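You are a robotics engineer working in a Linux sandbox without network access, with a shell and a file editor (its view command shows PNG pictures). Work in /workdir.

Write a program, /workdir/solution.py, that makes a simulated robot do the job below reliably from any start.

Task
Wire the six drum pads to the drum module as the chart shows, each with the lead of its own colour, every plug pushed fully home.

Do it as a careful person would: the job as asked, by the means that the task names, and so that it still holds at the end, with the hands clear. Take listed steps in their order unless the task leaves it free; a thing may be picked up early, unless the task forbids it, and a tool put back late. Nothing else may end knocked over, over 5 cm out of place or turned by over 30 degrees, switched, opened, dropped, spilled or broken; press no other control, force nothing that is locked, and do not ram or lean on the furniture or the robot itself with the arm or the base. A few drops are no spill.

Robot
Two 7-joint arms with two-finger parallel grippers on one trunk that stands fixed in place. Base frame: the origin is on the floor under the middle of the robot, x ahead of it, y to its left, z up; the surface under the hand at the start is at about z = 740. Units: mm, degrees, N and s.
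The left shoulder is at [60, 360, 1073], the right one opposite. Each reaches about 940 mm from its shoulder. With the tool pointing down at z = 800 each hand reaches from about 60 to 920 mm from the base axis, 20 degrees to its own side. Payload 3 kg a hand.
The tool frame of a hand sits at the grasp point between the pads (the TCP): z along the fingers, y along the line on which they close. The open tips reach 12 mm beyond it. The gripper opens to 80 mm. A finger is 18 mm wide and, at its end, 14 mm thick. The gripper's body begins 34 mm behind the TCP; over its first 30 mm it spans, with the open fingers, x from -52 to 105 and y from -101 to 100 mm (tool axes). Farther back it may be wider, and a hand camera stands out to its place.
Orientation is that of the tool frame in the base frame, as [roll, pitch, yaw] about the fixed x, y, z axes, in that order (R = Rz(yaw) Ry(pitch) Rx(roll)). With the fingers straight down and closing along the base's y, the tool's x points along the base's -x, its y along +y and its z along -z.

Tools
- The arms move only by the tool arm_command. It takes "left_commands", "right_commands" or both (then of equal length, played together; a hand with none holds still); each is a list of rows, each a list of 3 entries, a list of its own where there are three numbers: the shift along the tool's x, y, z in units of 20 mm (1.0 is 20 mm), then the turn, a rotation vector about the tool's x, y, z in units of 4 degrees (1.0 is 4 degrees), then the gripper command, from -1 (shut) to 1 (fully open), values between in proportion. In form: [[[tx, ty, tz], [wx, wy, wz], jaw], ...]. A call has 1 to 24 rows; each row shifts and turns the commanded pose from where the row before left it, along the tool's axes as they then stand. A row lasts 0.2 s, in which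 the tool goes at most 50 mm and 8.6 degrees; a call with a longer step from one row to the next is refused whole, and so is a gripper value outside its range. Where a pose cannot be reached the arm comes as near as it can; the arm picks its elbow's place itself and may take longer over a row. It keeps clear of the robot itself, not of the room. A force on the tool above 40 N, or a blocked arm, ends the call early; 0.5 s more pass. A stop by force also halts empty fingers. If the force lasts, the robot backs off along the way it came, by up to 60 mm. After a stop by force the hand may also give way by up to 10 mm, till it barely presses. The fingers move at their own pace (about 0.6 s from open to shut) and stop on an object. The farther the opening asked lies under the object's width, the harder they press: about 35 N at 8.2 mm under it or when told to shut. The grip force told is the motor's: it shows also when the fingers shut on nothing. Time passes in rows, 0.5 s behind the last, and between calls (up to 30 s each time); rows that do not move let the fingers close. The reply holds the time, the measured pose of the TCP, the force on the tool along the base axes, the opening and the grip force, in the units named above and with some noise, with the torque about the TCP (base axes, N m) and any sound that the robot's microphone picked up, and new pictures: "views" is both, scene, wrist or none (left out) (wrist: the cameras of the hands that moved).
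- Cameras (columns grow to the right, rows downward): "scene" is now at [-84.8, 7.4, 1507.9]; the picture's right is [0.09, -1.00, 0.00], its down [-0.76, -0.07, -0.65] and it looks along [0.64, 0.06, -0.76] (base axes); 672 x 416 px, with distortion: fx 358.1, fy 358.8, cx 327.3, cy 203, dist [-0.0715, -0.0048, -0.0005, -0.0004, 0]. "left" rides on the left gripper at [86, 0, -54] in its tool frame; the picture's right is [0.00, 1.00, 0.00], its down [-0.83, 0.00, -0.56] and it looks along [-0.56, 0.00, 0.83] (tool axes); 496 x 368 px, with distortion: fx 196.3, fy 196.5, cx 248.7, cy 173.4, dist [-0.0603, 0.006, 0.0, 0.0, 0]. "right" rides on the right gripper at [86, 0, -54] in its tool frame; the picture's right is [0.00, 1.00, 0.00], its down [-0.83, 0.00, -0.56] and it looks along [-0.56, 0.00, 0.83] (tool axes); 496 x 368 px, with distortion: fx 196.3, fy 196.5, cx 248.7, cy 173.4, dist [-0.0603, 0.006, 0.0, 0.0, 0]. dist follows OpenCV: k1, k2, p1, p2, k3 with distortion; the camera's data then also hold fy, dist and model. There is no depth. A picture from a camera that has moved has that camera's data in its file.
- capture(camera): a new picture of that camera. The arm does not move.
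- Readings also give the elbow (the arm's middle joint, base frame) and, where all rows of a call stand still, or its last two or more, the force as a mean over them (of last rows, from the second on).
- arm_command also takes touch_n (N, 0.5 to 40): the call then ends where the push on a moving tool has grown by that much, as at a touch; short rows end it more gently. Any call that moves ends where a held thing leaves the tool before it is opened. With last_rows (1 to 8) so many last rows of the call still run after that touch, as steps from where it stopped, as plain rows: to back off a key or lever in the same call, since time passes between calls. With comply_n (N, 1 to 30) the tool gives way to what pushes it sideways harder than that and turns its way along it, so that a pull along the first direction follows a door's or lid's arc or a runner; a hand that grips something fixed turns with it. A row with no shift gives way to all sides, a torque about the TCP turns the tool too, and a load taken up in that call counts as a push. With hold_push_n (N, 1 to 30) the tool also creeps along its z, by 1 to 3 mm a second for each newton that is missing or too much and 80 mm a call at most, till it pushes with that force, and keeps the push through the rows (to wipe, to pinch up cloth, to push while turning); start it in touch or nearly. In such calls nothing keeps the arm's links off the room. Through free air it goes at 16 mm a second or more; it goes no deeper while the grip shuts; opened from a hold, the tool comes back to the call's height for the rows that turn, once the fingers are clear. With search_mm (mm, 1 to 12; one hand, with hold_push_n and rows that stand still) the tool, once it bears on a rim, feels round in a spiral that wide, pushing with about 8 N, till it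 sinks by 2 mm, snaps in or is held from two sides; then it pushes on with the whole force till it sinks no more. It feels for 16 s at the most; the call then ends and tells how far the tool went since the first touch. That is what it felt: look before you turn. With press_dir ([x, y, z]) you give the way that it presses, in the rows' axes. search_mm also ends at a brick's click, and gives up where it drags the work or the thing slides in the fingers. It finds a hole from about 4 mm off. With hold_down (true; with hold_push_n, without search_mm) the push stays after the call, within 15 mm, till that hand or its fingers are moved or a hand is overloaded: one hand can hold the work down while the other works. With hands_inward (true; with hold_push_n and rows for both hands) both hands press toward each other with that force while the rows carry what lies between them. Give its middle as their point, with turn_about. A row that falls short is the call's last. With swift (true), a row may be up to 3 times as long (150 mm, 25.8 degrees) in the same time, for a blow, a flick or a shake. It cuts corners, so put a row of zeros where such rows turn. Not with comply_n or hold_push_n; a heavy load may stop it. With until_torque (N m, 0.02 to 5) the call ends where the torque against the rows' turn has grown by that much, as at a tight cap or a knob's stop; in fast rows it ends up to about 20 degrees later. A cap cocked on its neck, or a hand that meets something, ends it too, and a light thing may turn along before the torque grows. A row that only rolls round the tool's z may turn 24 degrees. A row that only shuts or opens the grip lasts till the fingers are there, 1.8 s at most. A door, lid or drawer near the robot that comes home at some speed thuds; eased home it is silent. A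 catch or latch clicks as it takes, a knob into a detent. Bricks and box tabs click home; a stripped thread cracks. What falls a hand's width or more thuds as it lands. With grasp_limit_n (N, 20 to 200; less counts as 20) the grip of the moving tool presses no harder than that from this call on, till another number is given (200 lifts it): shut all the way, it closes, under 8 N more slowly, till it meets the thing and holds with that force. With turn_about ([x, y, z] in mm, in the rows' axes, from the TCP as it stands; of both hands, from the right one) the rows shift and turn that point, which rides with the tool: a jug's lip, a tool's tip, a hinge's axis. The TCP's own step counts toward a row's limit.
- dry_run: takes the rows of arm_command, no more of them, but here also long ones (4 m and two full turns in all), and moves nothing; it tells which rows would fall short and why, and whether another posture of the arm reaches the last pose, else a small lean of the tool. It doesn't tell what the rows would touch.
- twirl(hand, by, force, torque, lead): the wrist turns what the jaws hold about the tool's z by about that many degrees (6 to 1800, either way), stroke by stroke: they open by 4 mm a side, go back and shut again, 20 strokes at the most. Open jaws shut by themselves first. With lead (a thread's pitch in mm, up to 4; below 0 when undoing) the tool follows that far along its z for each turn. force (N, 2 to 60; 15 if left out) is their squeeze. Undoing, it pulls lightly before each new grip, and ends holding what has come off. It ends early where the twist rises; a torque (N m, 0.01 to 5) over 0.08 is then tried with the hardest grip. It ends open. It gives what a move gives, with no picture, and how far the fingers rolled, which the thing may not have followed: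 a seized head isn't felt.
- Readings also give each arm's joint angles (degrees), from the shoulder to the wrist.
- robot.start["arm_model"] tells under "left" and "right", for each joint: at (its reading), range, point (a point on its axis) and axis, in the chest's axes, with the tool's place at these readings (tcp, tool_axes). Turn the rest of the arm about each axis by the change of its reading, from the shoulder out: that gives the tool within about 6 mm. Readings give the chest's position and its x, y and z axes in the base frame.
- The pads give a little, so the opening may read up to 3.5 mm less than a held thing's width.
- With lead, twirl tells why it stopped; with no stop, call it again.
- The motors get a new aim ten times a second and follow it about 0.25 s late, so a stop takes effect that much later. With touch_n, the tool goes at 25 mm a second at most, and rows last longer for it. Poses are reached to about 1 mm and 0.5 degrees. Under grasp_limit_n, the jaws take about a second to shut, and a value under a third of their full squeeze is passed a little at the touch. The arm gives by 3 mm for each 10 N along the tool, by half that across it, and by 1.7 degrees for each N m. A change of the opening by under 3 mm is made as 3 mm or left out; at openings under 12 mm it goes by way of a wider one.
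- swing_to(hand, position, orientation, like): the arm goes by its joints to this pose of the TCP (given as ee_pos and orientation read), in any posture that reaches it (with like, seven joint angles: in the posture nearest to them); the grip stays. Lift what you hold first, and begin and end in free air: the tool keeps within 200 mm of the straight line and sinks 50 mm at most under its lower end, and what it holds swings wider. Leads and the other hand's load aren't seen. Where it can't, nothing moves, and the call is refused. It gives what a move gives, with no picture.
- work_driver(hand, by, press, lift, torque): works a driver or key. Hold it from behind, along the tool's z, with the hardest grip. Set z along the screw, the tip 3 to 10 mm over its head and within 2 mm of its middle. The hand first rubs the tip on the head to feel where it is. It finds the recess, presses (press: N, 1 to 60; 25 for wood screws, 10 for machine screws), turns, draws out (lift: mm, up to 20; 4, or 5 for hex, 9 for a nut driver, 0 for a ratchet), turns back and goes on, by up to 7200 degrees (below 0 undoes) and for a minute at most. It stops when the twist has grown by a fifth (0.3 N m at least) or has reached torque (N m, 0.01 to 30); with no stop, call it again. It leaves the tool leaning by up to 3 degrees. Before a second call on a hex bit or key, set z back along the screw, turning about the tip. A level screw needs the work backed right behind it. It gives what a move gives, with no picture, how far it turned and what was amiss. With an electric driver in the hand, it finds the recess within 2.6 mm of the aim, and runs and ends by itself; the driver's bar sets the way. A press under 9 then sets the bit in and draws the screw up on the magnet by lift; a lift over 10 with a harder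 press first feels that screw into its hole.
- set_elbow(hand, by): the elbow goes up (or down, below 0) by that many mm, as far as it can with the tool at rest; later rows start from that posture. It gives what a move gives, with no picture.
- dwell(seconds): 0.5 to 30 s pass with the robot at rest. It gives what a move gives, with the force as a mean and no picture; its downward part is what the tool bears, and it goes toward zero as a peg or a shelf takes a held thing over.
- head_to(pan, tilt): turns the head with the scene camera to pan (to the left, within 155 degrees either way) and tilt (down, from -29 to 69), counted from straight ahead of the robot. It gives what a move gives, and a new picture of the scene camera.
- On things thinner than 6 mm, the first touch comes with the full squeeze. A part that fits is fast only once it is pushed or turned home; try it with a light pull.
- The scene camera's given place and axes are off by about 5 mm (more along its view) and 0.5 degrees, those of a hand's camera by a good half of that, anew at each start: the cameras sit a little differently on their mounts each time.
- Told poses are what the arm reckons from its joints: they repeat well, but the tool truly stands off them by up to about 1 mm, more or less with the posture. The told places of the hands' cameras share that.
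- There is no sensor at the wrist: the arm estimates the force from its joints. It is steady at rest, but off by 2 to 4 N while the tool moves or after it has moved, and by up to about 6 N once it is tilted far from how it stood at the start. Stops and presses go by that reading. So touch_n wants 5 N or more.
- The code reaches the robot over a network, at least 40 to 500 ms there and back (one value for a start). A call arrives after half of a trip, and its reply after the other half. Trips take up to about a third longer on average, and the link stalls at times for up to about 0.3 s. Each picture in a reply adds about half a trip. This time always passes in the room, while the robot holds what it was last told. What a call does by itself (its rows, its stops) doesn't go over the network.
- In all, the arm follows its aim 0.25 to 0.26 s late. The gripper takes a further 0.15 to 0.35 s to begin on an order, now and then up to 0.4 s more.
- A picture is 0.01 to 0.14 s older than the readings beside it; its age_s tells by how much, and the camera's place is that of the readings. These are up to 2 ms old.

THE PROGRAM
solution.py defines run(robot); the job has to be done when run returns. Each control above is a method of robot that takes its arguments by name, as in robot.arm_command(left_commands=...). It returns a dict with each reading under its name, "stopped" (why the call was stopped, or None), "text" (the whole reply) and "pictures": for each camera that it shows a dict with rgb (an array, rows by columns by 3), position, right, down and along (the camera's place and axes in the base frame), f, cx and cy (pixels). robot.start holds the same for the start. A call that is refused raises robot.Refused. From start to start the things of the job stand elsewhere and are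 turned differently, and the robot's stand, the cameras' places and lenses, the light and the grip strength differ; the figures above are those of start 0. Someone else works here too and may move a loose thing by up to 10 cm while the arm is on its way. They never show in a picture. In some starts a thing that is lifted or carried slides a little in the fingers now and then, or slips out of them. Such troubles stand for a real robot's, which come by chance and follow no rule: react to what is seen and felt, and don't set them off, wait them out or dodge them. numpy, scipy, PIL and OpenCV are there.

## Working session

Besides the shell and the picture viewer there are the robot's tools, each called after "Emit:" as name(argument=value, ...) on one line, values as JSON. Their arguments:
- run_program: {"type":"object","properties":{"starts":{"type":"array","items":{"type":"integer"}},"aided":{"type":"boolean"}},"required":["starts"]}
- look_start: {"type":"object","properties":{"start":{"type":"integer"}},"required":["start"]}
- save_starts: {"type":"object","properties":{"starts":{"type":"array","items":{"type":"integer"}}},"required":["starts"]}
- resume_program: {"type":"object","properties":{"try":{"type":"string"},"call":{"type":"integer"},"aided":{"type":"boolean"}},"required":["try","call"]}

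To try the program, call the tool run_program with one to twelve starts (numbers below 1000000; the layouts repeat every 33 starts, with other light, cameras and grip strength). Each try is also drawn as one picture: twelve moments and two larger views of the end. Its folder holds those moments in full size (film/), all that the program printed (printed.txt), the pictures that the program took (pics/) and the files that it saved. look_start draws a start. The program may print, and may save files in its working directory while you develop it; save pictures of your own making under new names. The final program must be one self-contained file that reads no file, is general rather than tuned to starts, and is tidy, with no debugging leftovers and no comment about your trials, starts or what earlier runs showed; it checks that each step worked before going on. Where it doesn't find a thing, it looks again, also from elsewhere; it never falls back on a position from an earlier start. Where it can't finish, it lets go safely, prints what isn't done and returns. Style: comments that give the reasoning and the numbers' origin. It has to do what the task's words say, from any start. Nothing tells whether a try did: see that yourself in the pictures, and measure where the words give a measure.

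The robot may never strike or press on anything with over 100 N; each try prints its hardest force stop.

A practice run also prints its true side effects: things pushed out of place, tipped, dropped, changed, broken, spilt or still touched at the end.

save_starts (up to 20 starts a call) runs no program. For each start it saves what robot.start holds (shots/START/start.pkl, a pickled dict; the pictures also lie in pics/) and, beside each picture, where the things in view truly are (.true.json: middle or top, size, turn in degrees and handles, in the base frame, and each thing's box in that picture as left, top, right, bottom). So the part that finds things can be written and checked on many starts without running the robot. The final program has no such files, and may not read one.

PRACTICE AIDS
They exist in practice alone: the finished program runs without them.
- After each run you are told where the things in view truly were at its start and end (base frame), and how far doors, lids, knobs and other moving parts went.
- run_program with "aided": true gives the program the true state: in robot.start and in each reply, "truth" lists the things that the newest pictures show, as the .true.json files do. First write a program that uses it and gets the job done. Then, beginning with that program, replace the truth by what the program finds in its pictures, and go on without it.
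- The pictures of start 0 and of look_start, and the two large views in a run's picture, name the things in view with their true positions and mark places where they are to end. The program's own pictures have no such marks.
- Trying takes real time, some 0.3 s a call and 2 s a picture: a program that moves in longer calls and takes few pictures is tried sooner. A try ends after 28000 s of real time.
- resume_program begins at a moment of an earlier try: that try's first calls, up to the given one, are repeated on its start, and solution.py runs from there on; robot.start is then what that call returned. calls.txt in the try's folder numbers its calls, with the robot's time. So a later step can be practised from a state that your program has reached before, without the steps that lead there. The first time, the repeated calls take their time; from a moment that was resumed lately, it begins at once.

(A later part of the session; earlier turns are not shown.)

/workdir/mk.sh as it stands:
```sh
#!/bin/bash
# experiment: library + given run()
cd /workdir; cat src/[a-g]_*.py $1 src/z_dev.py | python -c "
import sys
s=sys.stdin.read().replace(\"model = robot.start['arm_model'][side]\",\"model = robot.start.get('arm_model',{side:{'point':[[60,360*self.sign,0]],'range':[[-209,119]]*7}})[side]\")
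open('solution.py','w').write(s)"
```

```bash
cd /workdir && sed -n 268,470p src/g_job.py
```

```text
                if self.fits(arm, grip) and arm.rack.local(point)[0] < TABLE_DEPTH - 12:
                    between = grip.plug.point(*patch((-12, 12), (0.5, 12.5)).T) - 4 * UP
                    yield (cost + grip.obstacles(top, plugs) + 150 * top.read(strangers, between).mean()
                           + abs(wrap(grip.yaw)) / 120 + (askew % 180 != 0), grip, way)

    def rakes(self, arm, top, plugs, plug):
        """Places for the shut fingers between the rack and a cable that runs along it, as (cost,
        grip, way). They should come down on nothing, and have a clear lane outwards. The stroke
        has to be long to do more than take up the cable's slack."""
        rack = arm.rack
        for cost, way, point, heading in self.cable_points(top, plug, 50):
            before = rack.local(point)[0]
            grip = Grip(Plug(plug.colour, point + 17 * rack.inward, rack.yaw), 0.0, 23.0, DEEP)
            grip.opening = 0.0
            if way < 200 and before < CRAMPED - 20 and abs(unit(heading) @ rack.left) > 0.6 and self.fits(arm, grip):
                lane = grip.plug.point(*np.vstack([patch((-8, 8), (0.5, 20)), patch((-70, -26), (0.5, 16))]).T)
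                on_plug = np.mean([other.height_at(lane, 1.0) > 0 for other in plugs + [plug]], axis=1).sum()
                yield cost + 6 + 100 * on_plug + 50 * top.read(top.cable, lane).mean() + 8 * ramp(before, 65, 105), grip, way

    # ---- handling

    def close_on(self, arm, grip):
        """Comes down, feeling for the table or the plug, and shuts the fingers. Returns by how
        much the touch came early, or None if there was none."""
        yaw = arm.wrist_yaw(grip.yaw, grip.place)
        arm.opening = grip.opening
        arm.move([*grip.place[:2], TABLE + TRAVEL - 15], yaw, grip.lean)
        arm.settle(grip.place + 18 * UP, yaw, grip.lean, pace=20)
        touched = arm.feel(-UP, arm.place[2] - grip.place[2], 0.0 if grip.tips == SHALLOW else 7.0)
        early = arm.place[2] - grip.place[2]
        say('touch', touched, 'early %.1f' % early, arm.force)
        # A finger may stand on a cable, or the plug may lie on one; anything higher is in the way.
        if early > 2 * CABLE_R + 1.5 or grip.kind == 'sides' and early + grip.tips > 6:
            raise Setback('the fingers came down on something')
        if touched:
            arm.slide(UP, [DEEP if grip.kind == 'sides' else 0.2])
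        if grip.across and grip.kind == 'sides':
            arm.slide(grip.plug.point(0) - grip.plug.point(0, grip.across), [1.0])
        arm.jaws(0.0 if grip.kind == 'sides' else 20.0)
        say('gap', arm.gap)
        return early if touched else None

    def take(self, arm, grip):
        """Grips the plug. Returns the barrel's middle in the tool's axes."""
        early = self.close_on(arm, grip)
        # The pads give by about a millimetre.
        low, high = (12.0, 14.3) if grip.kind == 'sides' else (29.0, 32.5 if grip.plugs_in else 36.0)
        if not low < arm.gap < high:
            raise Setback(f'the fingers closed to {arm.gap:.0f} mm, which is not the barrel')
        if early is not None and grip.tips == DEEP and early + DEEP < 2.2:
            arm.touches.append(arm.rack.origin[2] + early + DEEP)
        middle = arm.axes.T @ (np.array([*grip.plug.middle[:2], arm.table() + BARREL_R]) - arm.place)
        if early is not None and grip.kind == 'ends':
            # Whatever the plug lies on, it is where the finger ends felt it.
            middle += arm.axes[2] * (ENDS_DEPTH - middle[2]) / arm.axes[2, 2]
        middle[1] = 0.0
        return middle

    def carry(self, arm, place, yaw, lean):
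        """Lifts the held plug gently and brings it over place."""
        gap = arm.gap
        stopped = arm.slide(UP, [4, 8]) or arm.rise(TRAVEL, pace=16)
        if not stopped:
            arm.move([*place[:2], arm.place[2]], yaw, lean, pace=25)
        if stopped or abs(arm.gap - gap) > 2.5:
            raise Setback(stopped or 'the plug slipped')

    def start_plug(self, arm, grip, middle, place):
        """Brings the held plug's tip into its socket. Returns how much higher than reckoned
        the hand had to be for that."""
        rack = arm.rack
        yaw, lean = rack.yaw + grip.turned, grip.lean
        if grip.kind == 'ends':
            # A lean only rolls this plug; leaning back eases a wrist near its stop by 25 degrees.
            lean = -14.0 if arm.wrist_angle(yaw, rack.socket(place)) > 95 else 0.0
        at_face = rack.point(TIP, place, SOCKET_HEIGHT + arm.table() - rack.origin[2]) - tool_axes(yaw, lean) @ middle
        self.carry(arm, at_face - 14 * rack.inward, yaw, lean)
        # Under 12 N the round tip finds the hole from 3 mm off. If the plug has shifted in the
        # fingers, it is mostly by tipping, so the further tries go up and down first.
        for aside, up in ((0, 0), (0, 4), (0, -4), (4, 0), (-4, 0), (0, 8), (0, -8), (0, 12)):
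            arm.settle(at_face - 6 * rack.inward + aside * rack.left + up * UP, yaw, lean, pace=14)
            gap = arm.gap
            arm.slide(rack.inward, [1.5] * 14, touch_n=12)
            say('fed', arm.place - at_face, arm.force)
            if arm.gap < gap - 2.5:
                self.started.add(place)
                raise Setback('the plug slipped at the socket')
            depth = (arm.place - at_face) @ rack.inward
            if depth > 5:
                self.started.add(place)
                return up
            arm.slide(-rack.inward, [(depth + 6) / 3] * 3)
        arm.slide(-rack.inward, [4] * 3)
        raise Setback('the plug did not find its socket')

    def work_home(self, arm, place, push, aim, pushes=16):
        """Pushes the held plug home. Two degrees of tilt wedge the pin, so it is rocked about
        the socket's mouth, from the tilt aim outwards. True at the snap."""
        rack = arm.rack
        idle, tilt, aims, first = arm.force[2], 0.0, [aim], aim
        arm.sounds = arm.sounds.replace('snap', '')
        for count in range(pushes):
            aim, start = aims.pop(0), arm.place
            steps = int(abs(aim - tilt)) + 1
            pivot = arm.axes.T @ (rack.point(-5, place, SOCKET_HEIGHT) - arm.place)
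            stopped = arm.press(rack.inward, push, [arm.row(rotation=(0, (aim - tilt) / steps, 0))] * steps + [arm.row()] * 6,
                                turn_about=pivot.tolist())
            tilt, gained = aim, (arm.place - start) @ rack.inward
            say('  push', aim, np.array(rack.local(arm.place)) - (0, place, 0), arm.force, arm.gap, arm.sounds, stopped or '')
            if 'snap' in arm.sounds:
                arm.press(rack.inward, push, [arm.row()] * 3)
                return True
            if gained > 2 or count == 0:
                # A wedged pin pushes the hand towards where it would go in straight.
                way = 1 if arm.force[2] > idle else -1
                aims = [tilt + way * step for step in (2, -2, 4, -4, 6, -6) if abs(tilt + way * step - first) < 9]
            if stopped or not aims or rack.local(arm.place)[0] < FINGER_HALF_WIDTH + 3:
                break
        arm.send([arm.row(rotation=(0, (first - tilt) / 4, 0))] * 4, turn_about=pivot.tolist())
        return 'snap' in arm.sounds

    def let_go(self, arm):
        """Leaves a plug in its socket: the fingers open no wider than its neighbours allow."""
        if arm.gap > 25:
            # The front finger needs room to open towards the rack.
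            arm.slide(-arm.rack.inward, [0.5])
            arm.jaws(35.0)
        else:
            arm.jaws(23.0)
        arm.slide(UP, [3, 4, 6, 8, 12])
        arm.rise(TRAVEL)

    def regrip(self, arm, place, plug):
        """Takes a plug in its socket by its sides, and sets it level and square."""
        rack = arm.rack
        out = rack.local(plug.middle)[0] - SHOULDER
        # The pin has 0.6 mm of play in the hole, by which the plug droops.
        droop = min(np.degrees(0.6 / max(PIN - out, 1)), 7)
        lever = rack.local(plug.point(-4))[0] + (PIN - out) / 2
        where = plug.point(-4) + (1.5 + 5 - lever * np.radians(droop)) * UP
        arm.opening = 24.0
        arm.move([*where[:2], TABLE + TRAVEL - 15], plug.heading, droop / 2)
        arm.settle(where, plug.heading, droop / 2, pace=12)
        arm.jaws(0.0)
        say('regrip', arm.gap, arm.force)
        if not 12.0 < arm.gap < 15.0:
            if arm.gap < 5 and place not in self.seated:
                # It hangs by its very tip, with its boot on the table, and is as good as loose.
                self.started.discard(place)
            self.let_go(arm)
            raise Setback('the fingers missed the barrel')
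        # The turn is made about the part of the pin that is in.
        level = turn('z', rack.yaw - plug.heading) @ turn('y', droop)
        pivot = arm.axes.T @ (rack.point((out - PIN) / 2, place, SOCKET_HEIGHT) - arm.place)
        rotation = arm.axes.T @ Rotation.from_matrix(level).as_rotvec(degrees=True)
        arm.send([arm.row(rotation=rotation / 4)] * 4 + [arm.row()] * 2, turn_about=pivot.tolist())

    def finish(self, arm, place):
        """Pushes home a plug that hangs in its socket."""
        plug = self.look_at_sockets(arm, [place])[1].get(place)
        if plug is None:
            self.started.discard(place)
            self.tried[place].append('fell')
            raise Setback('the plug did not stay in its socket')
        self.regrip(arm, place, plug)
        self.push_home(arm, place, 0.0)

    def push_home(self, arm, place, tilt):
        """A plug that won't go home is drawn out again, to shed whatever is in its way."""
        push = PUSH + 4 * ('push' in self.tried[place])
        if 'snap' in arm.sounds or self.work_home(arm, place, push, tilt):
            self.let_go(arm)
            self.seated.add(place)
            self.handled.clear()
            say('SEATED', self.wanted[place], place)
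            return
        self.tried[place].append('push')
        if arm.slide(-arm.rack.inward, [2] * 22):
            self.let_go(arm)
        else:
            self.started.discard(place)
        raise Setback('the plug did not snap home')

    def lay_down(self, arm, place):
        """Sets what is held on the table, at place or right here. The fingers open wide and
        leave slowly, as a springy lead can lodge the plug between them."""
        if place is not None:
            self.carry(arm, place, arm.yaw, arm.lean)
        arm.feel(-UP, arm.place[2] - TABLE - tips_below(arm.lean) - (0 if arm.gap < 25 else 10), 4)
        arm.slide(UP, [1.0])
        arm.jaws(arm.gap + 30)
        arm.rise(TRAVEL, pace=15)

    def free_hand(self, arm):
        """After a setback: lays down what is held, opens, and goes up."""
        if arm.holds() and arm.place[2] > TABLE + 32:
            before, along, _ = self.rack.local(arm.place)
            with suppress(Setback):
                self.lay_down(arm, self.rack.point(np.clip(before, CRAMPED, TABLE_DEPTH - 80), along, 0))
        if arm.holds() or arm.gap < 20:
            arm.jaws(max(arm.gap + 10, 23))
        arm.rise(TRAVEL, pace=15, touch_n=SNAG)
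```

```bash
cd /workdir && cat src/f_grips.py src/e_arm.py
```

```text
# ---------------------------------------------------------------- ways to take a plug

FINGER_END, FINGER_HALF_WIDTH, FINGER_THICKNESS = 12.6, 9.0, 15.0
# The hand's underside in its own axes, as strips of (x from, x to, half of y, z). The task
# gives its outline; the steps in it were found by touch.
UNDERSIDE = np.array([(x, y, z)
                      for x0, x1, half, z in ((-14, 14, 101, -34), (-28, 65, 101, -39), (-52, -28, 101, -44), (65, 105, 50, -34))
                      for x in np.linspace(x0, x1, 5) for y in np.linspace(-half, half, 21)])
DEEP, SHALLOW = 0.6, 4.8        # finger ends just off the table, or just over a cable
# Finger ends that rest on pin and boot stand 3.7 mm over the plug's axis.
ENDS_DEPTH = FINGER_END + 3.7


def finger_points(opening, margin=0.0):
    """Points over both fingers' ends, in the tool's axes."""
    x, y = np.meshgrid(np.linspace(-FINGER_HALF_WIDTH - margin, FINGER_HALF_WIDTH + margin, 11),
                       opening / 2 + np.linspace(-margin, FINGER_THICKNESS + margin, 10))
    return np.vstack([np.stack([x.ravel(), side * y.ravel(), np.full(x.size, FINGER_END)], 1) for side in (1, -1)])


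def tips_below(lean):
    """How far the fingers' lowest edge lies under the TCP."""
    return FINGER_END * np.cos(np.radians(lean)) + FINGER_HALF_WIDTH * abs(np.sin(np.radians(lean)))


class Grip:
    """A pose of the hand at a plug, turned by so much against it. 'sides' takes the barrel
    between the pads, and can push it home. 'ends' takes it by its two end faces, above pin
    and boot: that fits close to the rack and over cables, but a finger is then in the way of
    all but the pin's first 9 mm. tips is the fingers' height over the table."""

    def __init__(self, plug, turned, lean, tips=None, along=0.0, across=0.0):
        self.plug, self.turned, self.lean, self.along, self.across = plug, turned, lean, along, across
        self.kind, self.opening = ('ends', 42.0) if turned else ('sides', 24.0)
        self.tips = tips or BARREL_R + ENDS_DEPTH * np.cos(np.radians(lean)) - tips_below(lean)
        self.yaw = plug.heading + turned
        self.axes = tool_axes(self.yaw, lean)
        # The fingers' middle line goes through the chosen point of the plug's axis.
        depth = (self.tips + tips_below(lean) - BARREL_R) / np.cos(np.radians(lean))
        self.place = plug.point(along, across) - depth * self.axes[:, 2]
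        self.style = (self.kind, self.tips == DEEP)
        # Held askew, a plug can only be laid down elsewhere.
        self.plugs_in = turned % 90 == 0

    def clears(self, rack, taken, margin=4.0):
        """Whether hand and fingers keep off the rack and the plugs in the taken sockets."""
        points = self.place + np.vstack([UNDERSIDE, finger_points(self.opening)]) @ self.axes.T
        before, along, height = rack.local(points)
        # The boxes are 60 mm high; a pad's head, 45 mm in radius, reaches 76 mm.
        tops = np.where((before < margin) & (np.abs(along) < PAD_PLACES[0] + 60), 60.0, -10.0)
        to_pad = np.hypot(before[:, None] + RIM_BACK, along[:, None] - PAD_PLACES).min(axis=1)
        tops[to_pad < 45 + margin] = 76.0
        for place in taken:
            over = (before < SHOULDER - BOOT_END + margin) & (np.abs(along - place) < BARREL_R + margin)
            tops[over] = np.maximum(tops[over], SOCKET_HEIGHT + BARREL_R)
        return bool((height > tops + 2).all())

    def obstacles(self, top, others):
        """A cost for what the fingers' ends would come down on, plugs or cables, and for a
        cable along the barrel, which the pads would take with it."""
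        ends = self.place + finger_points(self.opening, 1.0) @ self.axes.T
        on_plug = sum((other.height_at(ends, 1.0) > self.tips for other in others), np.zeros(len(ends)))
        ends[:, 2] = top.table + CABLE_R
        on_cable = top.read(top.cable, ends) * (self.plug.height_at(ends, 3.0) == 0)
        cost = 150 * on_plug.mean() + (100 if self.tips == DEEP else 25) * on_cable.mean()
        if self.kind == 'sides':
            flanks = patch((self.along - 10, self.along + 10), (9.5, 11.5))
            return cost + 30 * top.read(top.cable, self.plug.point(*flanks.T) - 3 * UP).mean()
        return cost + min(top.covering(self.plug, BOOT_END - 10, -SHOULDER), 20)


def grips_for(plug):
    """All grips worth trying, each with a cost for its own drawbacks. A lean lifts the hand's
    front over the rack, but brings the wrist near its stretched pose."""
    for lean in (0.0, 8.0, 16.0, 23.0):
        # 4 mm behind the barrel's middle, the fingers stay 11 mm off the rack with the plug home.
        for along in (-4.0, -7.0, 0.0):
            for across in (0.0, -2.5, 2.5):
                for tips in (DEEP, SHALLOW):
                    yield (lean / 6 + 5 * (tips != DEEP) + 0.15 * abs(along + 4) + 0.2 * abs(across),
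                           Grip(plug, 0.0, lean, tips, along, across))
        for turned in (90.0, -90.0):
            for askew in (0, -8, 8, -16, 16):
                for across in (0.0, -3.0, 3.0):
                    yield (2 + (lean / 12) ** 2 + 0.3 * abs(across) + (10 + (askew / 8) ** 2) * (askew != 0),
                           Grip(plug, turned + askew, lean, across=across))


# ---------------------------------------------------------------- arms

# A finger as its camera sees it, in the tool's axes with y counted from the pad's face: the black
# pad's front and top, and the white slope above it. Each keeps 2 mm within the part's outline.
PAD_FRONT = np.array([(9, y, z) for y in range(2, 7) for z in range(-5, 7)])
PAD_TOP = np.array([(x, y, -5.5) for y in range(2, 7) for x in range(-4, 9)])
SLOPE = np.array([(x, 11 + 0.75 * up, -7 - up) for up in range(14) for x in range(9)])


class Setback(Exception):
    """A step didn't work out. The hand is freed and the plug is looked for anew."""


def tool_axes(yaw, lean):
    """Fingers down, closing across the heading yaw and leant so that they point ahead along
    it. The camera then sits behind the fingers and looks ahead."""
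    return turn('z', yaw) @ turn('y', -lean) @ np.diag([-1.0, 1.0, -1.0])


class Arm:
    """One arm, with what it has learnt about its own camera and about the rack. Each arm
    keeps its own rack, as each reckons its place about a millimetre wrong in its own way."""

    def __init__(self, robot, side):
        self.robot, self.side, self.sign = robot, side, 1 if side == 'left' else -1
        model = robot.start['arm_model'][side]
        self.shoulder, self.wrist_range = np.array(model['point'][0]), model['range'][6]
        self.opening, self.yaw, self.sounds = 80.0, 0.0, ''
        self.rack, self.mount, self.touches = None, np.zeros(6), []
        self.read(robot.start)

    def read(self, reply):
        self.place = np.array(reply[self.side + '_ee_pos'], float)
        self.axes = Rotation.from_euler('xyz', reply[self.side + '_orientation'], degrees=True).as_matrix()
        self.force = np.array(reply[self.side + '_wrist_force'], float)
        self.gap, self.joints = reply[self.side + '_finger_gap'], reply[self.side + '_joint angles']
        self.sounds += str(reply.get('heard') or '')
        # The yaw is kept unwrapped, so that the wrist always unwinds the way it came.
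        self.yaw += wrap(np.degrees(np.arctan2(-self.axes[0, 1], self.axes[1, 1])) - self.yaw)
        self.lean = np.degrees(np.arctan2(self.axes[:, 2] @ unit(self.yaw), -self.axes[2, 2]))
        return reply.get('stopped')

    def wrist_angle(self, yaw, place):
        """With the fingers down, the last joint reads the yaw less the arm's own bearing."""
        return self.sign * (yaw - np.degrees(np.arctan2(place[1] - self.shoulder[1], place[0] - self.shoulder[0])))

    def wrist_yaw(self, yaw, place):
        """The winding of this yaw that the last joint can reach at place, or None."""
        low, high = self.wrist_range
        for wound in sorted(wrap(yaw) + np.array([-360, 0, 360]), key=abs):
            if low + 12 < self.wrist_angle(wound, place) < high - 12:
                return float(wound)
        return None

    def reaches(self, place):
        """With the fingers down near the table, the arm works from 200 to 790 mm off its shoulder."""
        return np.abs(np.linalg.norm((place - self.shoulder)[..., :2], axis=-1) - 495) < 295

    def table(self):
        """The table's height as this arm reckons it: by touch, and by the rings to begin with."""
        return float(np.median(self.touches[-5:] + [self.rack.origin[2]]))

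    def holds(self):
        return self.gap > self.opening + 2.5

    def row(self, shift=(0, 0, 0), rotation=(0, 0, 0)):
        return [[float(s) / 20 for s in shift], [float(r) / 4 for r in rotation], self.opening / 40 - 1]

    def send(self, rows, **options):
        """Plays the rows; returns why they were stopped, or None."""
        for first in range(0, len(rows), 24):
            try:
                stopped = self.read(self.robot.arm_command(**{self.side + '_commands': rows[first:first + 24]}, **options))
            except self.robot.Refused as refusal:
                stopped = str(refusal)
            if stopped:
                return stopped
        return None

    def is_at(self, place, yaw, lean, within):
        return np.linalg.norm(self.place - place) < within and max(abs(self.yaw - yaw), abs(self.lean - lean)) < within

    def move(self, place, yaw=None, lean=None, pace=45.0, **options):
        """Goes straight to a pose in free air, by pace mm a row. A change of lean swings the
        whole forearm, so it is made more slowly than one of yaw."""
        yaw, lean = self.yaw if yaw is None else yaw, self.lean if lean is None else lean
        way = np.asarray(place, float) - self.place
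        count = int(max(np.linalg.norm(way) / pace, np.hypot(yaw - self.yaw, 2.5 * (lean - self.lean)) / 7.5)) + 1
        rows, axes = [], self.axes
        for part in np.arange(1, count + 1) / count:
            ahead = tool_axes(self.yaw + part * (yaw - self.yaw), self.lean + part * (lean - self.lean))
            rows.append(self.row(axes.T @ way / count, Rotation.from_matrix(axes.T @ ahead).as_rotvec(degrees=True)))
            axes = ahead
        self.yaw = yaw if abs(yaw - self.yaw) < 170 else (yaw + self.yaw) / 2
        stopped = self.send(rows + [self.row()], **options)
        if not stopped and not self.is_at(place, yaw, lean, 3):
            stopped = self.send([self.row()] * 3)
        if stopped or not self.is_at(place, yaw, lean, 8):
            raise Setback(stopped or 'the arm fell short')

    def settle(self, place, yaw, lean, pace=45.0):
        """A move, repeated while more than the arm's own scatter is left over."""
        for _ in range(3):
            self.move(place, yaw, lean, pace)
            if self.is_at(place, yaw, lean, 0.6):
                return

    def swing(self, place, lean):
        """To a pose high in free air, there with the elbow up and the wrist unwound: over many
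        turns of the hand the elbow creeps aside, and the wrist's range goes with it."""
        try:
            self.move(place, 0, lean)
            if abs(self.joints[2]) < 15 and abs(self.joints[4]) < 35:
                return
        except Setback:
            self.rise(150)
        bearing = self.wrist_angle(0, place)
        self.yaw = 0.0
        try:
            stopped = self.read(self.robot.swing_to(
                hand=self.side, position=[float(p) for p in place], like=[bearing, 5, 0, 125, 0, 50 - lean, bearing],
                orientation=Rotation.from_matrix(tool_axes(0, lean)).as_euler('xyz', degrees=True).tolist()))
        except self.robot.Refused as refusal:
            stopped = self.send([self.row()]) or str(refusal)
        if stopped:
            raise Setback(stopped)
        say('swung', self.joints, self.place - place)

    def slide(self, way, steps, **options):
        """Steps along a direction from the pose last ordered, as is needed in contact."""
        return self.send([self.row(self.axes.T @ way * step) for step in steps], **options)

    def feel(self, way, expected, beyond=7.0):
        """Goes along way till a touch that is expected so far off, the last part at 5 mm/s.
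        It aims well beyond, as the arm gives 3 mm for 10 N. True at a touch."""
        fast = max(expected - 6, 0)
        count = int(np.ceil(fast / 4))
        steps = [fast / max(count, 1)] * count + [1.0] * int(np.ceil(expected - fast + beyond))
        return bool(self.slide(way, steps, touch_n=5.5))

    def press(self, way, push, rows, **options):
        return self.send(rows, hold_push_n=push, press_dir=(self.axes.T @ way).tolist(), **options)

    def rise(self, height, pace=30.0, **options):
        """Straight up to this height over the table, unless already there."""
        lift = TABLE + height - self.place[2]
        if lift > 2:
            count = int(lift / pace) + 1
            return self.slide(UP, [lift / count] * count, **options)
        return None

    def jaws(self, opening):
        self.opening = opening
        self.send([self.row()])

    def look(self):
        reply = self.robot.capture(camera=self.side)
        self.sounds += str(reply.get('heard') or '')
        return View(reply['pictures'][self.side], self.mount)

    def snagged_finger(self):
        """The side, along the tool's y, of a finger that shows a lead's colour; else 0. The
        camera's place is known to a few millimetres only, so the cleanest fit counts."""
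        view = self.look()

        def stain(side, shift):
            front, top, slope = (view.sample([self.place + (part + shift + (0, self.gap / 2, 0)) * (1, side, 1) @ self.axes.T])[0][0]
                                 for part in (PAD_FRONT, PAD_TOP, SLOPE))
            white = np.maximum(np.percentile(slope, 80, axis=0), 1)
            return max(np.mean(np.ptp(np.vstack([front, top]) / white, axis=1) > 0.15),
                       np.mean(np.ptp(slope / white, axis=1) > 0.2), np.mean((front / white).min(axis=1) > 0.65))

        for side in (1, -1):
            if min(stain(side, (0, y, z)) for y in (0, -1.5, 1.5) for z in range(-4, 5, 2)) > 0.03:
                return side
        return 0
```

```bash
cd /workdir && cat src/a_head.py src/d_plugs.py
```

```text
"""Wires six drum pads to the drum module, each with the lead of its own colour.

The head camera finds the row of pads and reads the chart; each hand camera is then
calibrated on the socket rings. Plug by plug, from the outer sockets inwards:

- A hand surveys the table, looks closely at the plug and chooses a grip that fits.
- Taken by its sides, the plug is felt into its socket and rocked in till it snaps.
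- Taken by its ends, it is hung in the socket, taken again by its sides and pushed home.
- If it can't be taken as it lies, it is first lifted or raked into the open by its cable.

A step that fails frees the hand and starts again from a fresh look. At the end the gap
under every plug is measured. Units are mm, degrees, N and s, in the base frame unless
said otherwise.
"""
from contextlib import suppress

import cv2
import numpy as np
from scipy import ndimage
from scipy.optimize import least_squares, linear_sum_assignment
from scipy.spatial.transform import Rotation

# Sizes of the equipment, measured in close pictures and by touch.
TABLE = 740.0                   # as the task gives it; each hand refines it by touch
TABLE_DEPTH = 300.0             # from the rack's face to the table's front edge
SOCKET_HEIGHT = 36.0            # socket axes above the table
RIM_HEIGHT, RIM_BACK = 72.0, 50.0   # a pad's coloured rim: above the table, behind the face
# Places along the front face, from the module's middle, positive to the left.
PAD_PLACES = (390.0, 280.0, 170.0, -170.0, -280.0, -390.0)
INPUT_PLACES = (90.0, 54.0, 18.0, -18.0, -54.0, -90.0)      # inputs 1 to 6
SOCKET_PLACES = PAD_PLACES + INPUT_PLACES
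# A plug along its axis, from the barrel's middle: pin to +44, barrel +-16, boot to -26.
TIP, SHOULDER, BOOT_END = 44.0, 16.0, -26.0
BARREL_R, PIN_R, CABLE_R = 7.0, 3.2, 2.3
COLOURS = ('red', 'white', 'green', 'yellow', 'blue', 'orange')
UP = np.array([0.0, 0.0, 1.0])


def unit(angle):
    """Level unit vector with this heading."""
    return np.array([np.cos(np.radians(angle)), np.sin(np.radians(angle)), 0.0])


def wrap(angle):
    return (angle + 180.0) % 360.0 - 180.0


def turn(axis, angle):
    return Rotation.from_euler(axis, angle, degrees=True).as_matrix()


class View:
    """One picture with its camera model. mount is the camera's error on its holder:
    a shift and a rotation vector, both in the camera's axes."""

    def __init__(self, picture, mount=None):
        self.rgb = picture['rgb']
        self.told_place = np.array(picture['position'], float)
        u, _, vt = np.linalg.svd(np.array([picture[k] for k in ('right', 'down', 'along')], float).T)
        self.told_axes = u @ vt
        self.focal = np.array([picture['f'], picture.get('fy', picture['f'])], float)
        self.middle = np.array([picture['cx'], picture['cy']], float)
        self.dist = np.array(picture.get('dist', np.zeros(5)), float)
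        self.set_mount(np.zeros(6) if mount is None else mount)

    def set_mount(self, mount):
        self.place = self.told_place + self.told_axes @ mount[:3]
        self.axes = self.told_axes @ Rotation.from_rotvec(mount[3:], degrees=True).as_matrix()

    def project(self, points):
        q = (np.asarray(points, float) - self.place) @ self.axes
        depth = np.maximum(q[..., 2], 1e-3)
        x, y = q[..., 0] / depth, q[..., 1] / depth
        # The lens polynomial folds back far outside the picture, so its radius is capped.
        r2 = np.minimum(x * x + y * y, 3.5)
        k1, k2, p1, p2, k3 = self.dist
        gain = 1 + r2 * (k1 + r2 * (k2 + r2 * k3))
        bent = np.stack([x * gain + 2 * p1 * x * y + p2 * (r2 + 2 * x * x),
                         y * gain + p1 * (r2 + 2 * y * y) + 2 * p2 * x * y], -1)
        return bent * self.focal + self.middle

    def inside(self, pixels, margin=2):
        rows, columns = self.rgb.shape[:2]
        u, v = pixels[..., 0], pixels[..., 1]
        return (u >= margin) & (u <= columns - 1 - margin) & (v >= margin) & (v <= rows - 1 - margin)

    def sample(self, points, image=None):
        """Colours at a 2-d array of points, and which of them lie in the picture."""
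        pixels = np.clip(self.project(points), -1e4, 1e4).astype(np.float32)
        image = self.rgb if image is None else image
        values = cv2.remap(image, pixels[..., 0], pixels[..., 1], cv2.INTER_LINEAR,
                           borderMode=cv2.BORDER_REPLICATE)
        return values.astype(np.float32), self.inside(pixels)


def lattice(origin, across, down, columns, rows):
    return (np.asarray(origin, float) + np.arange(columns)[None, :, None] * np.asarray(across, float)
            + np.arange(rows)[:, None, None] * np.asarray(down, float))


class Rack:
    """The row of pads and the module. Its origin is on the table under the middle of the
    common front face; 'inward' is the way a plug goes in."""

    def __init__(self, x, y, z, yaw):
        self.origin, self.yaw = np.array([x, y, z], float), float(yaw)
        self.inward, self.left = unit(yaw), unit(yaw + 90)

    def point(self, before, along, height):
        """The point so far before the face, along it and above the table."""
        before, along, height = (np.asarray(a, float)[..., None] for a in (before, along, height))
        return self.origin - before * self.inward + along * self.left + height * UP

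    def local(self, points):
        d = np.asarray(points, float) - self.origin
        return -d @ self.inward, d @ self.left, d[..., 2]

    def socket(self, place):
        return self.point(0.0, place, SOCKET_HEIGHT)


# ---------------------------------------------------------------- plugs and cables

FINGER_ROW = 223                # a hand camera's rows from here on may show its own fingers


def patch(along, across):
    """Points 1 mm apart over a rectangle in a plug's own axes, mirrored to both sides."""
    a, b = np.meshgrid(np.arange(along[0], along[1] + 0.01), np.arange(across[0], across[1] + 0.01))
    return np.stack([np.tile(a.ravel(), 2), np.concatenate([b.ravel(), -b.ravel()])], 1)


# What a plug looks like from above, as areas in its own axes. The barrel is judged by its
# outer strips, which a mere cable doesn't fill; the black boot and the cable behind it tell
# the rear from the bare pin.
AREAS = {'barrel': patch((-15, 15), (2.5, 6.5)), 'flanks': patch((-15, 15), (7.5, 10.5)),
         'ahead': patch((17, 21), (0.5, 6.5)), 'behind': patch((-21, -17), (0.5, 6.5)),
         'boot': patch((-24, -17), (0.5, 2.5)), 'by boot': patch((-25, -19), (6.0, 8.0)),
         'cable': patch((-37, -28), (0.5, 1.5)), 'by cable': patch((-37, -28), (5.0, 7.0))}
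AREA_POINTS = np.vstack(list(AREAS.values()))


def weights(**parts):
    """Weights on AREA_POINTS that sum the named areas' means with the given factors."""
    return np.concatenate([np.full(len(area), parts.get(name.replace(' ', '_'), 0.0) / len(area))
                           for name, area in AREAS.items()])


BARREL_LOOK = weights(barrel=1.0, flanks=-0.6, ahead=-0.2, behind=-0.2)     # on the lead's colour
CABLE_LOOK = weights(cable=1.0, by_cable=-1.0)                              # likewise
BOOT_LOOK = weights(boot=1.0, by_boot=-0.5, cable=-0.3, by_cable=-0.3, ahead=-0.2)      # on black


class Plug:
    """A plug on the table: the middle of its barrel and the heading of its pin."""

    def __init__(self, colour, middle, heading, score=1.0):
        self.colour, self.middle, self.heading, self.score = colour, np.array(middle, float), wrap(heading), score

    def point(self, along, across=0.0):
        along, across = np.asarray(along, float)[..., None], np.asarray(across, float)[..., None]
        return self.middle + along * unit(self.heading) + across * unit(self.heading + 90)

    def height_at(self, points, margin):
        """How high the plug, widened by margin, stands over the table at these points."""
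        along, across = ((points - self.middle) @ unit(self.heading + turned) for turned in (0, 90))
        radius = np.where(np.abs(along) < SHOULDER + margin, BARREL_R, PIN_R + 0.5)
        within = (along > BOOT_END - margin) & (along < TIP + margin) & (np.abs(across) < radius + margin)
        return within * (BARREL_R + radius)


class TopView:
    """A hand picture unrolled onto the level of the plugs' axes, 1 mm a pixel, rows along
    the base's x and columns along its y."""

    def __init__(self, view, rack, middle, half_depth, half_width, level=BARREL_R):
        self.eye, self.table = view.place, rack.origin[2]
        self.corner = np.array([middle[0] - half_depth, middle[1] - half_width, self.table + level])
        grid = lattice(self.corner, (0, 1, 0), (1, 0, 0), 2 * half_width + 1, 2 * half_depth + 1)
        colours, seen = view.sample(grid)
        before = rack.local(grid)[0]
        self.seen = seen & (view.project(grid)[..., 1] < FINGER_ROW) & (before > 3)
        # Most of what is seen is table: it gives the white point and, locally, the light.
        grey = np.median(colours[self.seen], axis=0) if self.seen.any() else np.ones(3)
        balanced = np.where(self.seen[..., None], colours / np.maximum(grey, 1.0), 1.0)
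        light = cv2.medianBlur(np.uint8(np.clip(100 * balanced.mean(axis=2), 20, 255)), 61) / 100.0
        balanced = balanced / light[..., None]
        self.tint = tints(balanced)
        coloured = np.clip(sum(self.tint.values()), 0, 1)
        least, most = balanced.min(axis=2), balanced.max(axis=2)
        self.bright = most
        # White plastic is at least 5 % brighter than the table and has a shadow beside it.
        self.tint['white'] = np.float32((ramp(least, 1.0, 1.17) - 0.4 * ramp(most, 1.0, 0.75)) * (1 - coloured))
        self.black = np.float32(ramp(most, 0.62, 0.32))
        ridge = cv2.morphologyEx(cv2.GaussianBlur(least, (0, 0), 0.8), cv2.MORPH_TOPHAT, np.ones((9, 9)))
        # The table's front edge makes a bright ridge as well.
        self.white_cable = np.float32(ramp(ridge, 0.08, 0.16) * ramp(least, 1.0, 1.08) * ramp(coloured, 0.4, 0.1)
                                      * (before < TABLE_DEPTH - 8))
        self.cable = np.float32(np.maximum(ramp(coloured, 0.3, 0.7), self.white_cable))

    def index(self, points):
        """Row and column at which points of any height show."""
        sight = np.asarray(points) - self.eye
        on_level = self.eye + sight * (self.corner[2] - self.eye[2]) / sight[..., 2:]
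        return np.moveaxis((on_level - self.corner)[..., :2], -1, 0)

    def read(self, image, points, outside=0.0):
        return ndimage.map_coordinates(image, self.index(points), order=1, cval=outside)

    def likeness(self, plug):
        """0 to about 1. Barrel, boot and cable multiply, so no one of them passes alone."""
        points = plug.point(*AREA_POINTS.T)
        tint, black = self.read(self.tint[plug.colour], points), self.read(self.black, points)
        return float(max(BARREL_LOOK @ tint, 0) * (0.45 + 0.6 * BOOT_LOOK @ black) * (0.75 + 0.3 * CABLE_LOOK @ tint))

    def refine(self, plug):
        """The best-fitting plug near this one, by ever finer steps."""
        best = Plug(plug.colour, plug.middle, plug.heading, self.likeness(plug))
        for step in (1.6, 0.8, 0.4, 0.2):
            for _ in range(6):
                trials = [Plug(best.colour, best.point(a * step, b * step), best.heading + 3 * c * step)
                          for a, b, c in np.vstack([np.eye(3), -np.eye(3)])]
                for trial in trials:
                    trial.score = self.likeness(trial)
                top = max(trials, key=lambda trial: trial.score)
                if top.score <= best.score:
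                    break
                best = top
        return best

    def ambiguous(self, plug):
        """Whether it might as well lie the other way round, as when a cable hides its boot."""
        return self.refine(Plug(plug.colour, plug.middle, plug.heading + 180)).score > 0.72 * plug.score

    def covering(self, plug, start, end):
        """How many square millimetres of cable lie over this stretch of the plug's axis. One
        that crosses it makes 25 or more."""
        points = plug.point(*patch((start, end), (0.5, 2.5)).T)
        over = sum(self.read(self.tint[name], points).sum() for name in HUES if name != plug.colour)
        # Its own colour doesn't show on the barrel, nor white on the pin: they show to both sides.
        sides = plug.point(*patch((start, end), (9.5, 14.5)).T)
        for image in (self.white_cable, self.tint[plug.colour] * (plug.colour != 'white')):
            over += self.read(image, sides).reshape(2, -1).sum(axis=1).min()
        return over

    def barrel_end(self, plug):
        """The point of the axis where the bright barrel gives way to the black boot, whose top
        is 4 mm higher. It is found to a third of a millimetre, whatever the colour."""
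        along = np.arange(-11, BOOT_END, -0.25)
        profile = self.read(self.bright, plug.point(along, [[-1], [0], [1]]) + 4 * UP).mean(axis=0)
        darkest = profile.argmin()
        return plug.point(along[0] - 0.25 * ramp(profile[:darkest], profile[darkest], profile[0]).sum())

    def lead(self, colour):
        """Where cable of this colour shows."""
        return self.white_cable if colour == 'white' else self.tint[colour]

    def follow(self, plug, length):
        """Points 8 mm apart along a plug's cable, with the way gone and its heading there. Looking
        20 mm ahead bridges the cables that cross it; where one hides it, the way goes straight on."""
        point, heading = plug.point(BOOT_END), plug.heading + 180
        ahead = np.arange(4, 21, 4)[:, None]
        for way in range(8, length, 8):
            looks = {bend: self.read(self.lead(plug.colour), point + ahead * unit(heading + bend)).mean() - abs(bend) / 300
                     for bend in range(-40, 41, 8)}
            bend = max(looks, key=looks.get)
            heading += bend * (looks[bend] > 0.1)
            point = point + 8 * unit(heading)
            if looks[bend] > 0.1:
                yield way, point, heading

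    def strands(self, plug, radius):
        """Like follow, but any cable of the plug's colour near its boot: for one so sharply curled or
        so hidden that it can't be followed. The way is a guess, a third more than the distance."""
        lead, line = self.lead(plug.colour), np.arange(-12, 13, 3)[:, None]
        ridge = cv2.GaussianBlur(lead, (0, 0), 1.5)
        given = []
        for r, c in np.argwhere((ridge > 0.35) & (ridge > 0.9 * ndimage.maximum_filter(ridge, 5))):
            point = self.corner + (r, c, 0)
            distance = np.linalg.norm(point - plug.point(BOOT_END))
            if distance < radius and not plug.height_at(point, 8.0) and all(np.linalg.norm(point - near) > 8 for near in given):
                given.append(point)
                yield 1.33 * distance, point, max(range(0, 180, 10), key=lambda h: self.read(lead, point + line * unit(h)).mean())

    def edge_crossings(self, colour, rack):
        """Where this colour's cable runs over the table's front edge."""
        line = rack.point(TABLE_DEPTH - 15, np.arange(-500, 501, 2), CABLE_R)
        strength = self.read(self.lead(colour), line)
        runs, count = ndimage.label(strength > 0.4)
        return [line[runs == run + 1].mean(axis=0) for run in range(count)]

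    def plugs(self, least):
        """All plugs in view with at least this likeness, the surest first. A coarse search over
        headings at 2 mm a pixel gives the candidates."""
        def halve(image):
            return cv2.GaussianBlur(image, (0, 0), 0.8)[::2, ::2].copy()

        black, tint = halve(self.black), {name: halve(self.tint[name]) for name in COLOURS}
        scores = {name: [] for name in COLOURS}
        headings = np.arange(0, 360, 10)
        for heading in headings:
            cells = tuple(np.rint(Plug(None, (0, 0, 0), heading).point(*AREA_POINTS.T)[:, :2].T / 2).astype(int) + 20)
            kernels = np.zeros((2, 41, 41), np.float32)
            np.add.at(kernels[0], cells, BARREL_LOOK + 0.2 * CABLE_LOOK)
            np.add.at(kernels[1], cells, 0.4 * BOOT_LOOK)
            boot = cv2.filter2D(black, -1, kernels[1], borderType=cv2.BORDER_CONSTANT)
            for name in COLOURS:
                scores[name].append(boot + cv2.filter2D(tint[name], -1, kernels[0], borderType=cv2.BORDER_CONSTANT))
        found = []
        for name in COLOURS:
            stack = np.array(scores[name])
            top = stack.max(axis=0)
            peaks = np.argwhere((top == ndimage.maximum_filter(top, 7)) & (top > 0.45))
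            for r, c in sorted(peaks, key=lambda peak: -top[tuple(peak)])[:6]:
                found.append(self.refine(Plug(name, self.corner + (2 * r, 2 * c, 0), headings[stack[:, r, c].argmax()])))
        kept = []
        for plug in sorted(found, key=lambda plug: -plug.score):
            # No two plugs share a barrel or a boot.
            if plug.score > least and all(np.linalg.norm(plug.point([0, -20]) - other.point([0, -20]), axis=1).min() > 8
                                          for other in kept):
                kept.append(plug)
        return kept
```

```bash
cd /workdir && sed -n 245,272p src/g_job.py; grep -n -v "push\|fed\|gap \|touch" runs/032_start187/log.txt | sed -n 1,140p | cut -c1-190 | tail -75
```

```text
            for along in (TIP, -behind):
                before, aside, _ = arm.rack.local(middles + along * ahead)
                costs += 100 * ((before < CRAMPED) | (before > TABLE_DEPTH - 50) | (np.abs(aside) > 430))
                costs += 100 * ~arm.reaches(middles + along * ahead)
            if costs.min() < best[0]:
                best = (costs.min(), Plug(plug.colour, middles[costs.argmin()], plug.heading + turned))
        return best[1]

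    def cable_points(self, top, plug, best_way):
        """Points on the plug's cable, at best so far behind the boot, as (cost, way, point, heading).
        One that is only near the plug may be of the lead's other end. One that was tried before has
        not helped."""
        for doubt, points in ((0, top.follow(plug, 330)), (12, top.strands(plug, 130))):
            for way, point, heading in points:
                tried = sum(np.linalg.norm(point - spot) < 25 for spot in self.handled)
                yield doubt + 6 * tried + abs(way - best_way) / 25, way, point, heading

    def cable_grips(self, arm, top, plugs, plug, best_way):
        """Grips on the plug's cable alone, as (cost, grip, way)."""
        strangers = sum(top.lead(name) for name in COLOURS if name != plug.colour)
        for cost, way, point, heading in self.cable_points(top, plug, best_way):
            for askew in (0, 180, -35, 35, 145, -145):
                grip = Grip(Plug(plug.colour, point, heading + askew), 0.0, 0.0, DEEP)
                if self.fits(arm, grip) and arm.rack.local(point)[0] < TABLE_DEPTH - 12:
                    between = grip.plug.point(*patch((-12, 12), (0.5, 12.5)).T) - 4 * UP
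                    yield (cost + grip.obstacles(top, plugs) + 150 * top.read(strangers, between).mean()
                           + abs(wrap(grip.yaw)) / 120 + (askew % 180 != 0), grip, way)

122:  616 c348 SEATED green -18.0
123:  622 c351 swung [-24.2, -25.6, 0.1, 148.1, 0.2, 57.4, -24.4] [0.3 0.6 0.1]
124:  626 c353 swung [11.6, 8.0, 9.6, 123.4, 6.2, 67.6, 18.3] [-0.1 -0.3  0. ]
125:  626 c354 turn 18.0
126:  626 c354 yellow 18.0 [(array([  72., -272.]), -31, 0.45)] 43.1
127:  631 c356 pluck cost 25.7 cover 205 score 0.53 cable 10.4
128:  631 c356 DRAG [  81. -274.] -15 at 320 -19 cost 10.4
131:  642 c361   spot [  90. -318.] -65
132:  649 c362   trail [ 278. -102.  132.] [ 8.3 -1.2 -4.1] 3.1
133:  660 c368 turn 18.0
134:  660 c368 yellow 18.0 [(array([  74., -274.]), -30, 0.69)] 42.7
135:  664 c370 pluck cost 19.6 cover 11 score 0.40 cable 2.5
136:  664 c370 DRAG [  71. -268.] -19 at 120 -27 cost 2.5
139:  675 c376   spot [ 194. -358.] -69
140:  682 c377   trail [ 202. -205.  165.] [ 0.7  0.4 -2.6] 0.0
141:  694 c383 turn 18.0
142:  694 c383 yellow 18.0 [(array([  52., -265.]), -18, 0.54)] 11.9
143:  699 c385 close [  51.6 -264.3] -17 0.73 sides turned 0.0 lean 23.0 tips 4.8 -4.0 0.0 cost 15.0
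145:  708 c390 SETBACK: the fingers came down on something
146:  718 c395 swung [20.0, 7.9, 1.1, 123.3, 7.1, 67.7, 17.2] [-0.2 -0.1  0.4]
147:  718 c396 turn 18.0
148:  718 c396 yellow 18.0 [(array([  52., -265.]), -18, 0.55)] 18.6
149:  723 c398 close [  51.5 -264.7] -17 0.71 sides turned 0.0 lean 23.0 tips 4.8 -4.0 0.0 cost 17.4
151:  731 c403 SETBACK: the fingers came down on something
152:  740 c408 turn 18.0
153:  740 c408 yellow 18.0 [(array([  51., -265.]), -18, 0.56)] 23.4
154:  744 c410 close [  51.5 -264.8] -18 0.72 sides turned 0.0 lean 23.0 tips 0.6 -4.0 0.0 cost 19.2
156:  754 c416 SETBACK: the fingers came down on something
157:  764 c421 swung [20.1, 7.8, 0.9, 123.5, 7.4, 67.5, 17.2] [-0.4 -0.9 -0.3]
158:  764 c422 turn 18.0
159:  764 c422 yellow 18.0 [(array([  51., -266.]), -18, 0.53)] 25.5
160:  769 c424 close [  51.5 -264.7] -17 0.71 sides turned 0.0 lean 23.0 tips 4.8 -4.0 0.0 cost 22.1
162:  778 c429 SETBACK: the fingers came down on something
163:  786 c434 turn 18.0
164:  786 c434 yellow 18.0 [(array([  51., -265.]), -18, 0.58)] 29.6
165:  791 c436 pluck cost 24.1 cover 23 score 0.73 cable 10.6
166:  791 c436 DRAG [  52. -265.] -18 at 328 -6 cost 10.6
169:  802 c441   spot [ 114. -302.] -68
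170:  808 c442   trail [ 277. -131.  122.] [ 8.7 -2.2 -4.3] 3.1
171:  819 c448 swung [22.4, 7.9, -1.4, 123.3, 7.9, 67.8, 16.6] [-0.5 -0.4 -0.5]
172:  819 c449 turn 18.0
173:  819 c449 yellow 18.0 [(array([  56., -262.]), -18, 0.57)] 13.2
174:  824 c451 close [  56.9 -261.4] -18 0.74 sides turned 0.0 lean 23.0 tips 4.8 -4.0 0.0 cost 14.2
176:  833 c456 SETBACK: the fingers came down on something
177:  840 c460 turn 18.0
178:  840 c460 yellow 18.0 [(array([  57., -262.]), -19, 0.56)] 17.3
179:  845 c462 close [  56.8 -261.2] -18 0.74 sides turned 0.0 lean 16.0 tips 4.8 -7.0 0.0 cost 16.9
181:  853 c466 SETBACK: the fingers came down on something
182:  864 c471 swung [20.8, 7.8, 0.2, 123.4, 7.6, 67.6, 16.8] [ 0.1 -0.4 -0.1]
183:  864 c472 turn 18.0
184:  864 c472 yellow 18.0 [(array([  57., -262.]), -19, 0.55)] 19.0
185:  868 c474 close [  56.8 -261. ] -17 0.69 sides turned 0.0 lean 16.0 tips 0.6 -7.0 0.0 cost 16.7
187:  878 c479 SETBACK: the fingers came down on something
188:  886 c483 turn 18.0
189:  886 c483 yellow 18.0 [(array([  57., -261.]), -19, 0.51)] 20.2
190:  890 c485 close [  56.2 -260.6] -17 0.65 sides turned 0.0 lean 16.0 tips 4.8 -7.0 0.0 cost 19.5
192:  900 c490 SETBACK: the fingers came down on something
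193:  908 c494 turn 18.0
194:  908 c494 yellow 18.0 [(array([  57., -261.]), -19, 0.51)] 21.9
195:  912 c496 close [  56.8 -260.6] -18 0.59 sides turned 0.0 lean 16.0 tips 0.6 -7.0 0.0 cost 20.4
197:  918 c499 SETBACK: the fingers came down on something
198:  927 c503 swung [20.8, 7.7, 0.2, 123.5, 7.5, 67.5, 17.2] [-0.4 -0.1  0. ]
199:  927 c504 turn 18.0
200:  927 c504 yellow 18.0 [(array([  57., -261.]), -18, 0.51)] 24.6
201:  932 c506 close [  56.5 -260.4] -17 0.61 sides turned 0.0 lean 16.0 tips 4.8 -7.0 0.0 cost 23.7
203:  940 c510 SETBACK: the fingers came down on something
204:  948 c514 turn 18.0
205:  948 c514 yellow 18.0 [(array([  57., -261.]), -18, 0.51)] 25.8
206:  953 c516 close [  56.4 -260.7] -18 0.62 sides turned 0.0 lean 16.0 tips 0.6 -7.0 -2.5 cost 25.1
208:  959 c519 SETBACK: the fingers came down on something
209:  965 c523 socket -170.0 out 2.0 side -1.0 heading -3.7 score 0.65
210:  965 c523 socket -280.0 out 1.1 side -0.8 heading -1.3 score 0.85
211:  965 c523 socket -390.0 out 1.9 side 0.8 heading 2.3 score 0.66
215:  970 c525 swung [-23.5, -25.6, -0.6, 148.0, -0.1, 57.5, -24.0] [ 0.4 -0.3  0. ]
216:  974 c527 socket 90.0 out 0.0 side 1.4 heading -0.0 score 0.99
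```

```bash
cd /workdir && cat res.py shp.py sh.py | head -90; ls runs/032_start187/pics | tail -50 | tr '\n' ' '
```

```text
# builds solution.py that goes on from a call of an earlier try: res.py TRY CALL STEPS [body]
import sys,re,subprocess
d,call,steps=sys.argv[1],int(sys.argv[2]),int(sys.argv[3])
body=sys.argv[4] if len(sys.argv)>4 else ''
racks={};seated=[]
for l in open(f'runs/{d}/log.txt'):
    w=l.split()
    if len(w)<3 or not w[1].startswith('c') or not w[1][1:].isdigit() or int(w[1][1:])>call: continue
    if w[3:4]==['rack']:
        m=re.search(r'\[(.*?)\] (\S+) \[(.*?)\]',l); racks[w[2]]=([float(x) for x in m[1].split()]+[float(m[2])],[float(x) for x in m[3].split()])
    if w[2]=='SEATED': seated.append(float(w[4]))
busy=[l for l in open(f'runs/{d}/calls.log') if int(l.split()[0])<=call and l.split()[1]=='arm_command'][-1]
open('exR.py','w').write(f'''
def run(robot):
    job = Job(robot)
    racks = {racks}
    for arm in job.arms:
        if arm.side in racks:
            job.rack = arm.rack = Rack(*racks[arm.side][0]); arm.mount = np.array(racks[arm.side][1])
        arm.opening = arm.gap
    job.wanted = dict(zip(SOCKET_PLACES, 'red white green yellow blue orange white red yellow green orange blue'.split()))
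    job.started, job.seated = set({seated}), set({seated})
    arm = job.busy = job.arms[{0 if ' left ' in busy else 1}]
    {body}
    for _ in range({steps}):
        if not job.open_sockets(): break
        try:
            job.step(job.open_sockets())
        except Setback as setback:
            say(f'SETBACK: {{setback}}')
            job.free_hand(job.busy)
        job.shed_cable(job.busy)
    job.survey(job.busy)
''')
subprocess.run(['./mk.sh','exR.py'])
import sys,glob,cv2,numpy as np,os
d=glob.glob('runs/'+sys.argv[1])[0]; sc=float(sys.argv[2]); sel=sys.argv[3] if len(sys.argv)>3 else ':'
F=sorted(glob.glob(d+'/pics/*.png'),key=lambda f:int(os.path.basename(f).split('_')[0])); F=eval('F[%s]'%sel)
ims=[]
for f in F:
    im=cv2.imread(f); im=im[::-1,::-1][48:] if 'scene' not in f else im[30:350,90:586]
    im=cv2.resize(im,None,fx=sc,fy=sc,interpolation=cv2.INTER_AREA); cv2.putText(im,os.path.basename(f)[:3],(5,20),0,0.6,(0,0,255),2); ims.append(im)
k=min(int(3/sc+0.01),len(ims))
while len(ims)%k: ims.append(ims[0]*0)
cv2.imwrite('v/a.png', np.vstack([np.hstack(ims[i:i+k]) for i in range(0,len(ims),k)])); print(len(ims))
import sys,glob,cv2,numpy as np,os
def pics(d):
    calls=[int(l.split()[0]) for l in open(d+'/calls.txt') if l.split()[3] in('capture','head_to')]
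    F=[f for f in sorted(glob.glob(d+'/pics/*.png'),key=lambda f:int(os.path.basename(f).split('_')[0])) if not os.path.basename(f).startswith('000')]
    return list(zip(calls[len(calls)-len(F):] if len(F)<len(calls) else calls,F))
if __name__=='__main__':
  ims=[]; sc=1
  for arg in sys.argv[1:]:
    if ':' not in arg: sc=float(arg); continue
    run,rng=arg.split(':'); d=glob.glob('runs/'+run)[0]
    for part in rng.split(','):
      a,b=(part.split('-')*2)[:2]
      for n,f in pics(d):
        if int(a)<=n<=int(b):
            im=cv2.imread(f); im=im[::-1,::-1][48:] if 'scene' not in f else im[30:350,90:586]
            im=cv2.resize(im,None,fx=sc,fy=sc,interpolation=cv2.INTER_AREA); cv2.putText(im,run.split('start')[-1]+':'+str(n),(5,20),0,0.6,(0,0,255),2); ims.append(im)
  k=min(int(3/sc+0.01),len(ims))
  while len(ims)%k: ims.append(ims[0]*0)
  cv2.imwrite('v/a.png', np.vstack([np.hstack(ims[i:i+k]) for i in range(0,len(ims),k)])); print(len(ims))
501_right.json 501_right.png 503_right.json 503_right.png 510_right.json 510_right.png 512_right.json 512_right.png 514_right.json 514_right.png 521_right.json 521_right.png 525_right.json 525_right.png 527_right.json 527_right.png 534_right.json 534_right.png 536_right.json 536_right.png 538_right.json 538_right.png 546_right.json 546_right.png 548_right.json 548_right.png 550_right.json 550_right.png 555_right.json 555_right.png 558_right.json 558_right.png 560_right.json 560_right.png 567_right.json 567_right.png 569_right.json 569_right.png 571_right.json 571_right.png 576_right.json 576_right.png 578_right.json 578_right.png 582_left.json 582_left.png 584_left.json 584_left.png 586_left.json 586_left.png 
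```

```bash
cd /workdir && python sh.py '032_start187:255-450' 0.75
```

```text
36
```

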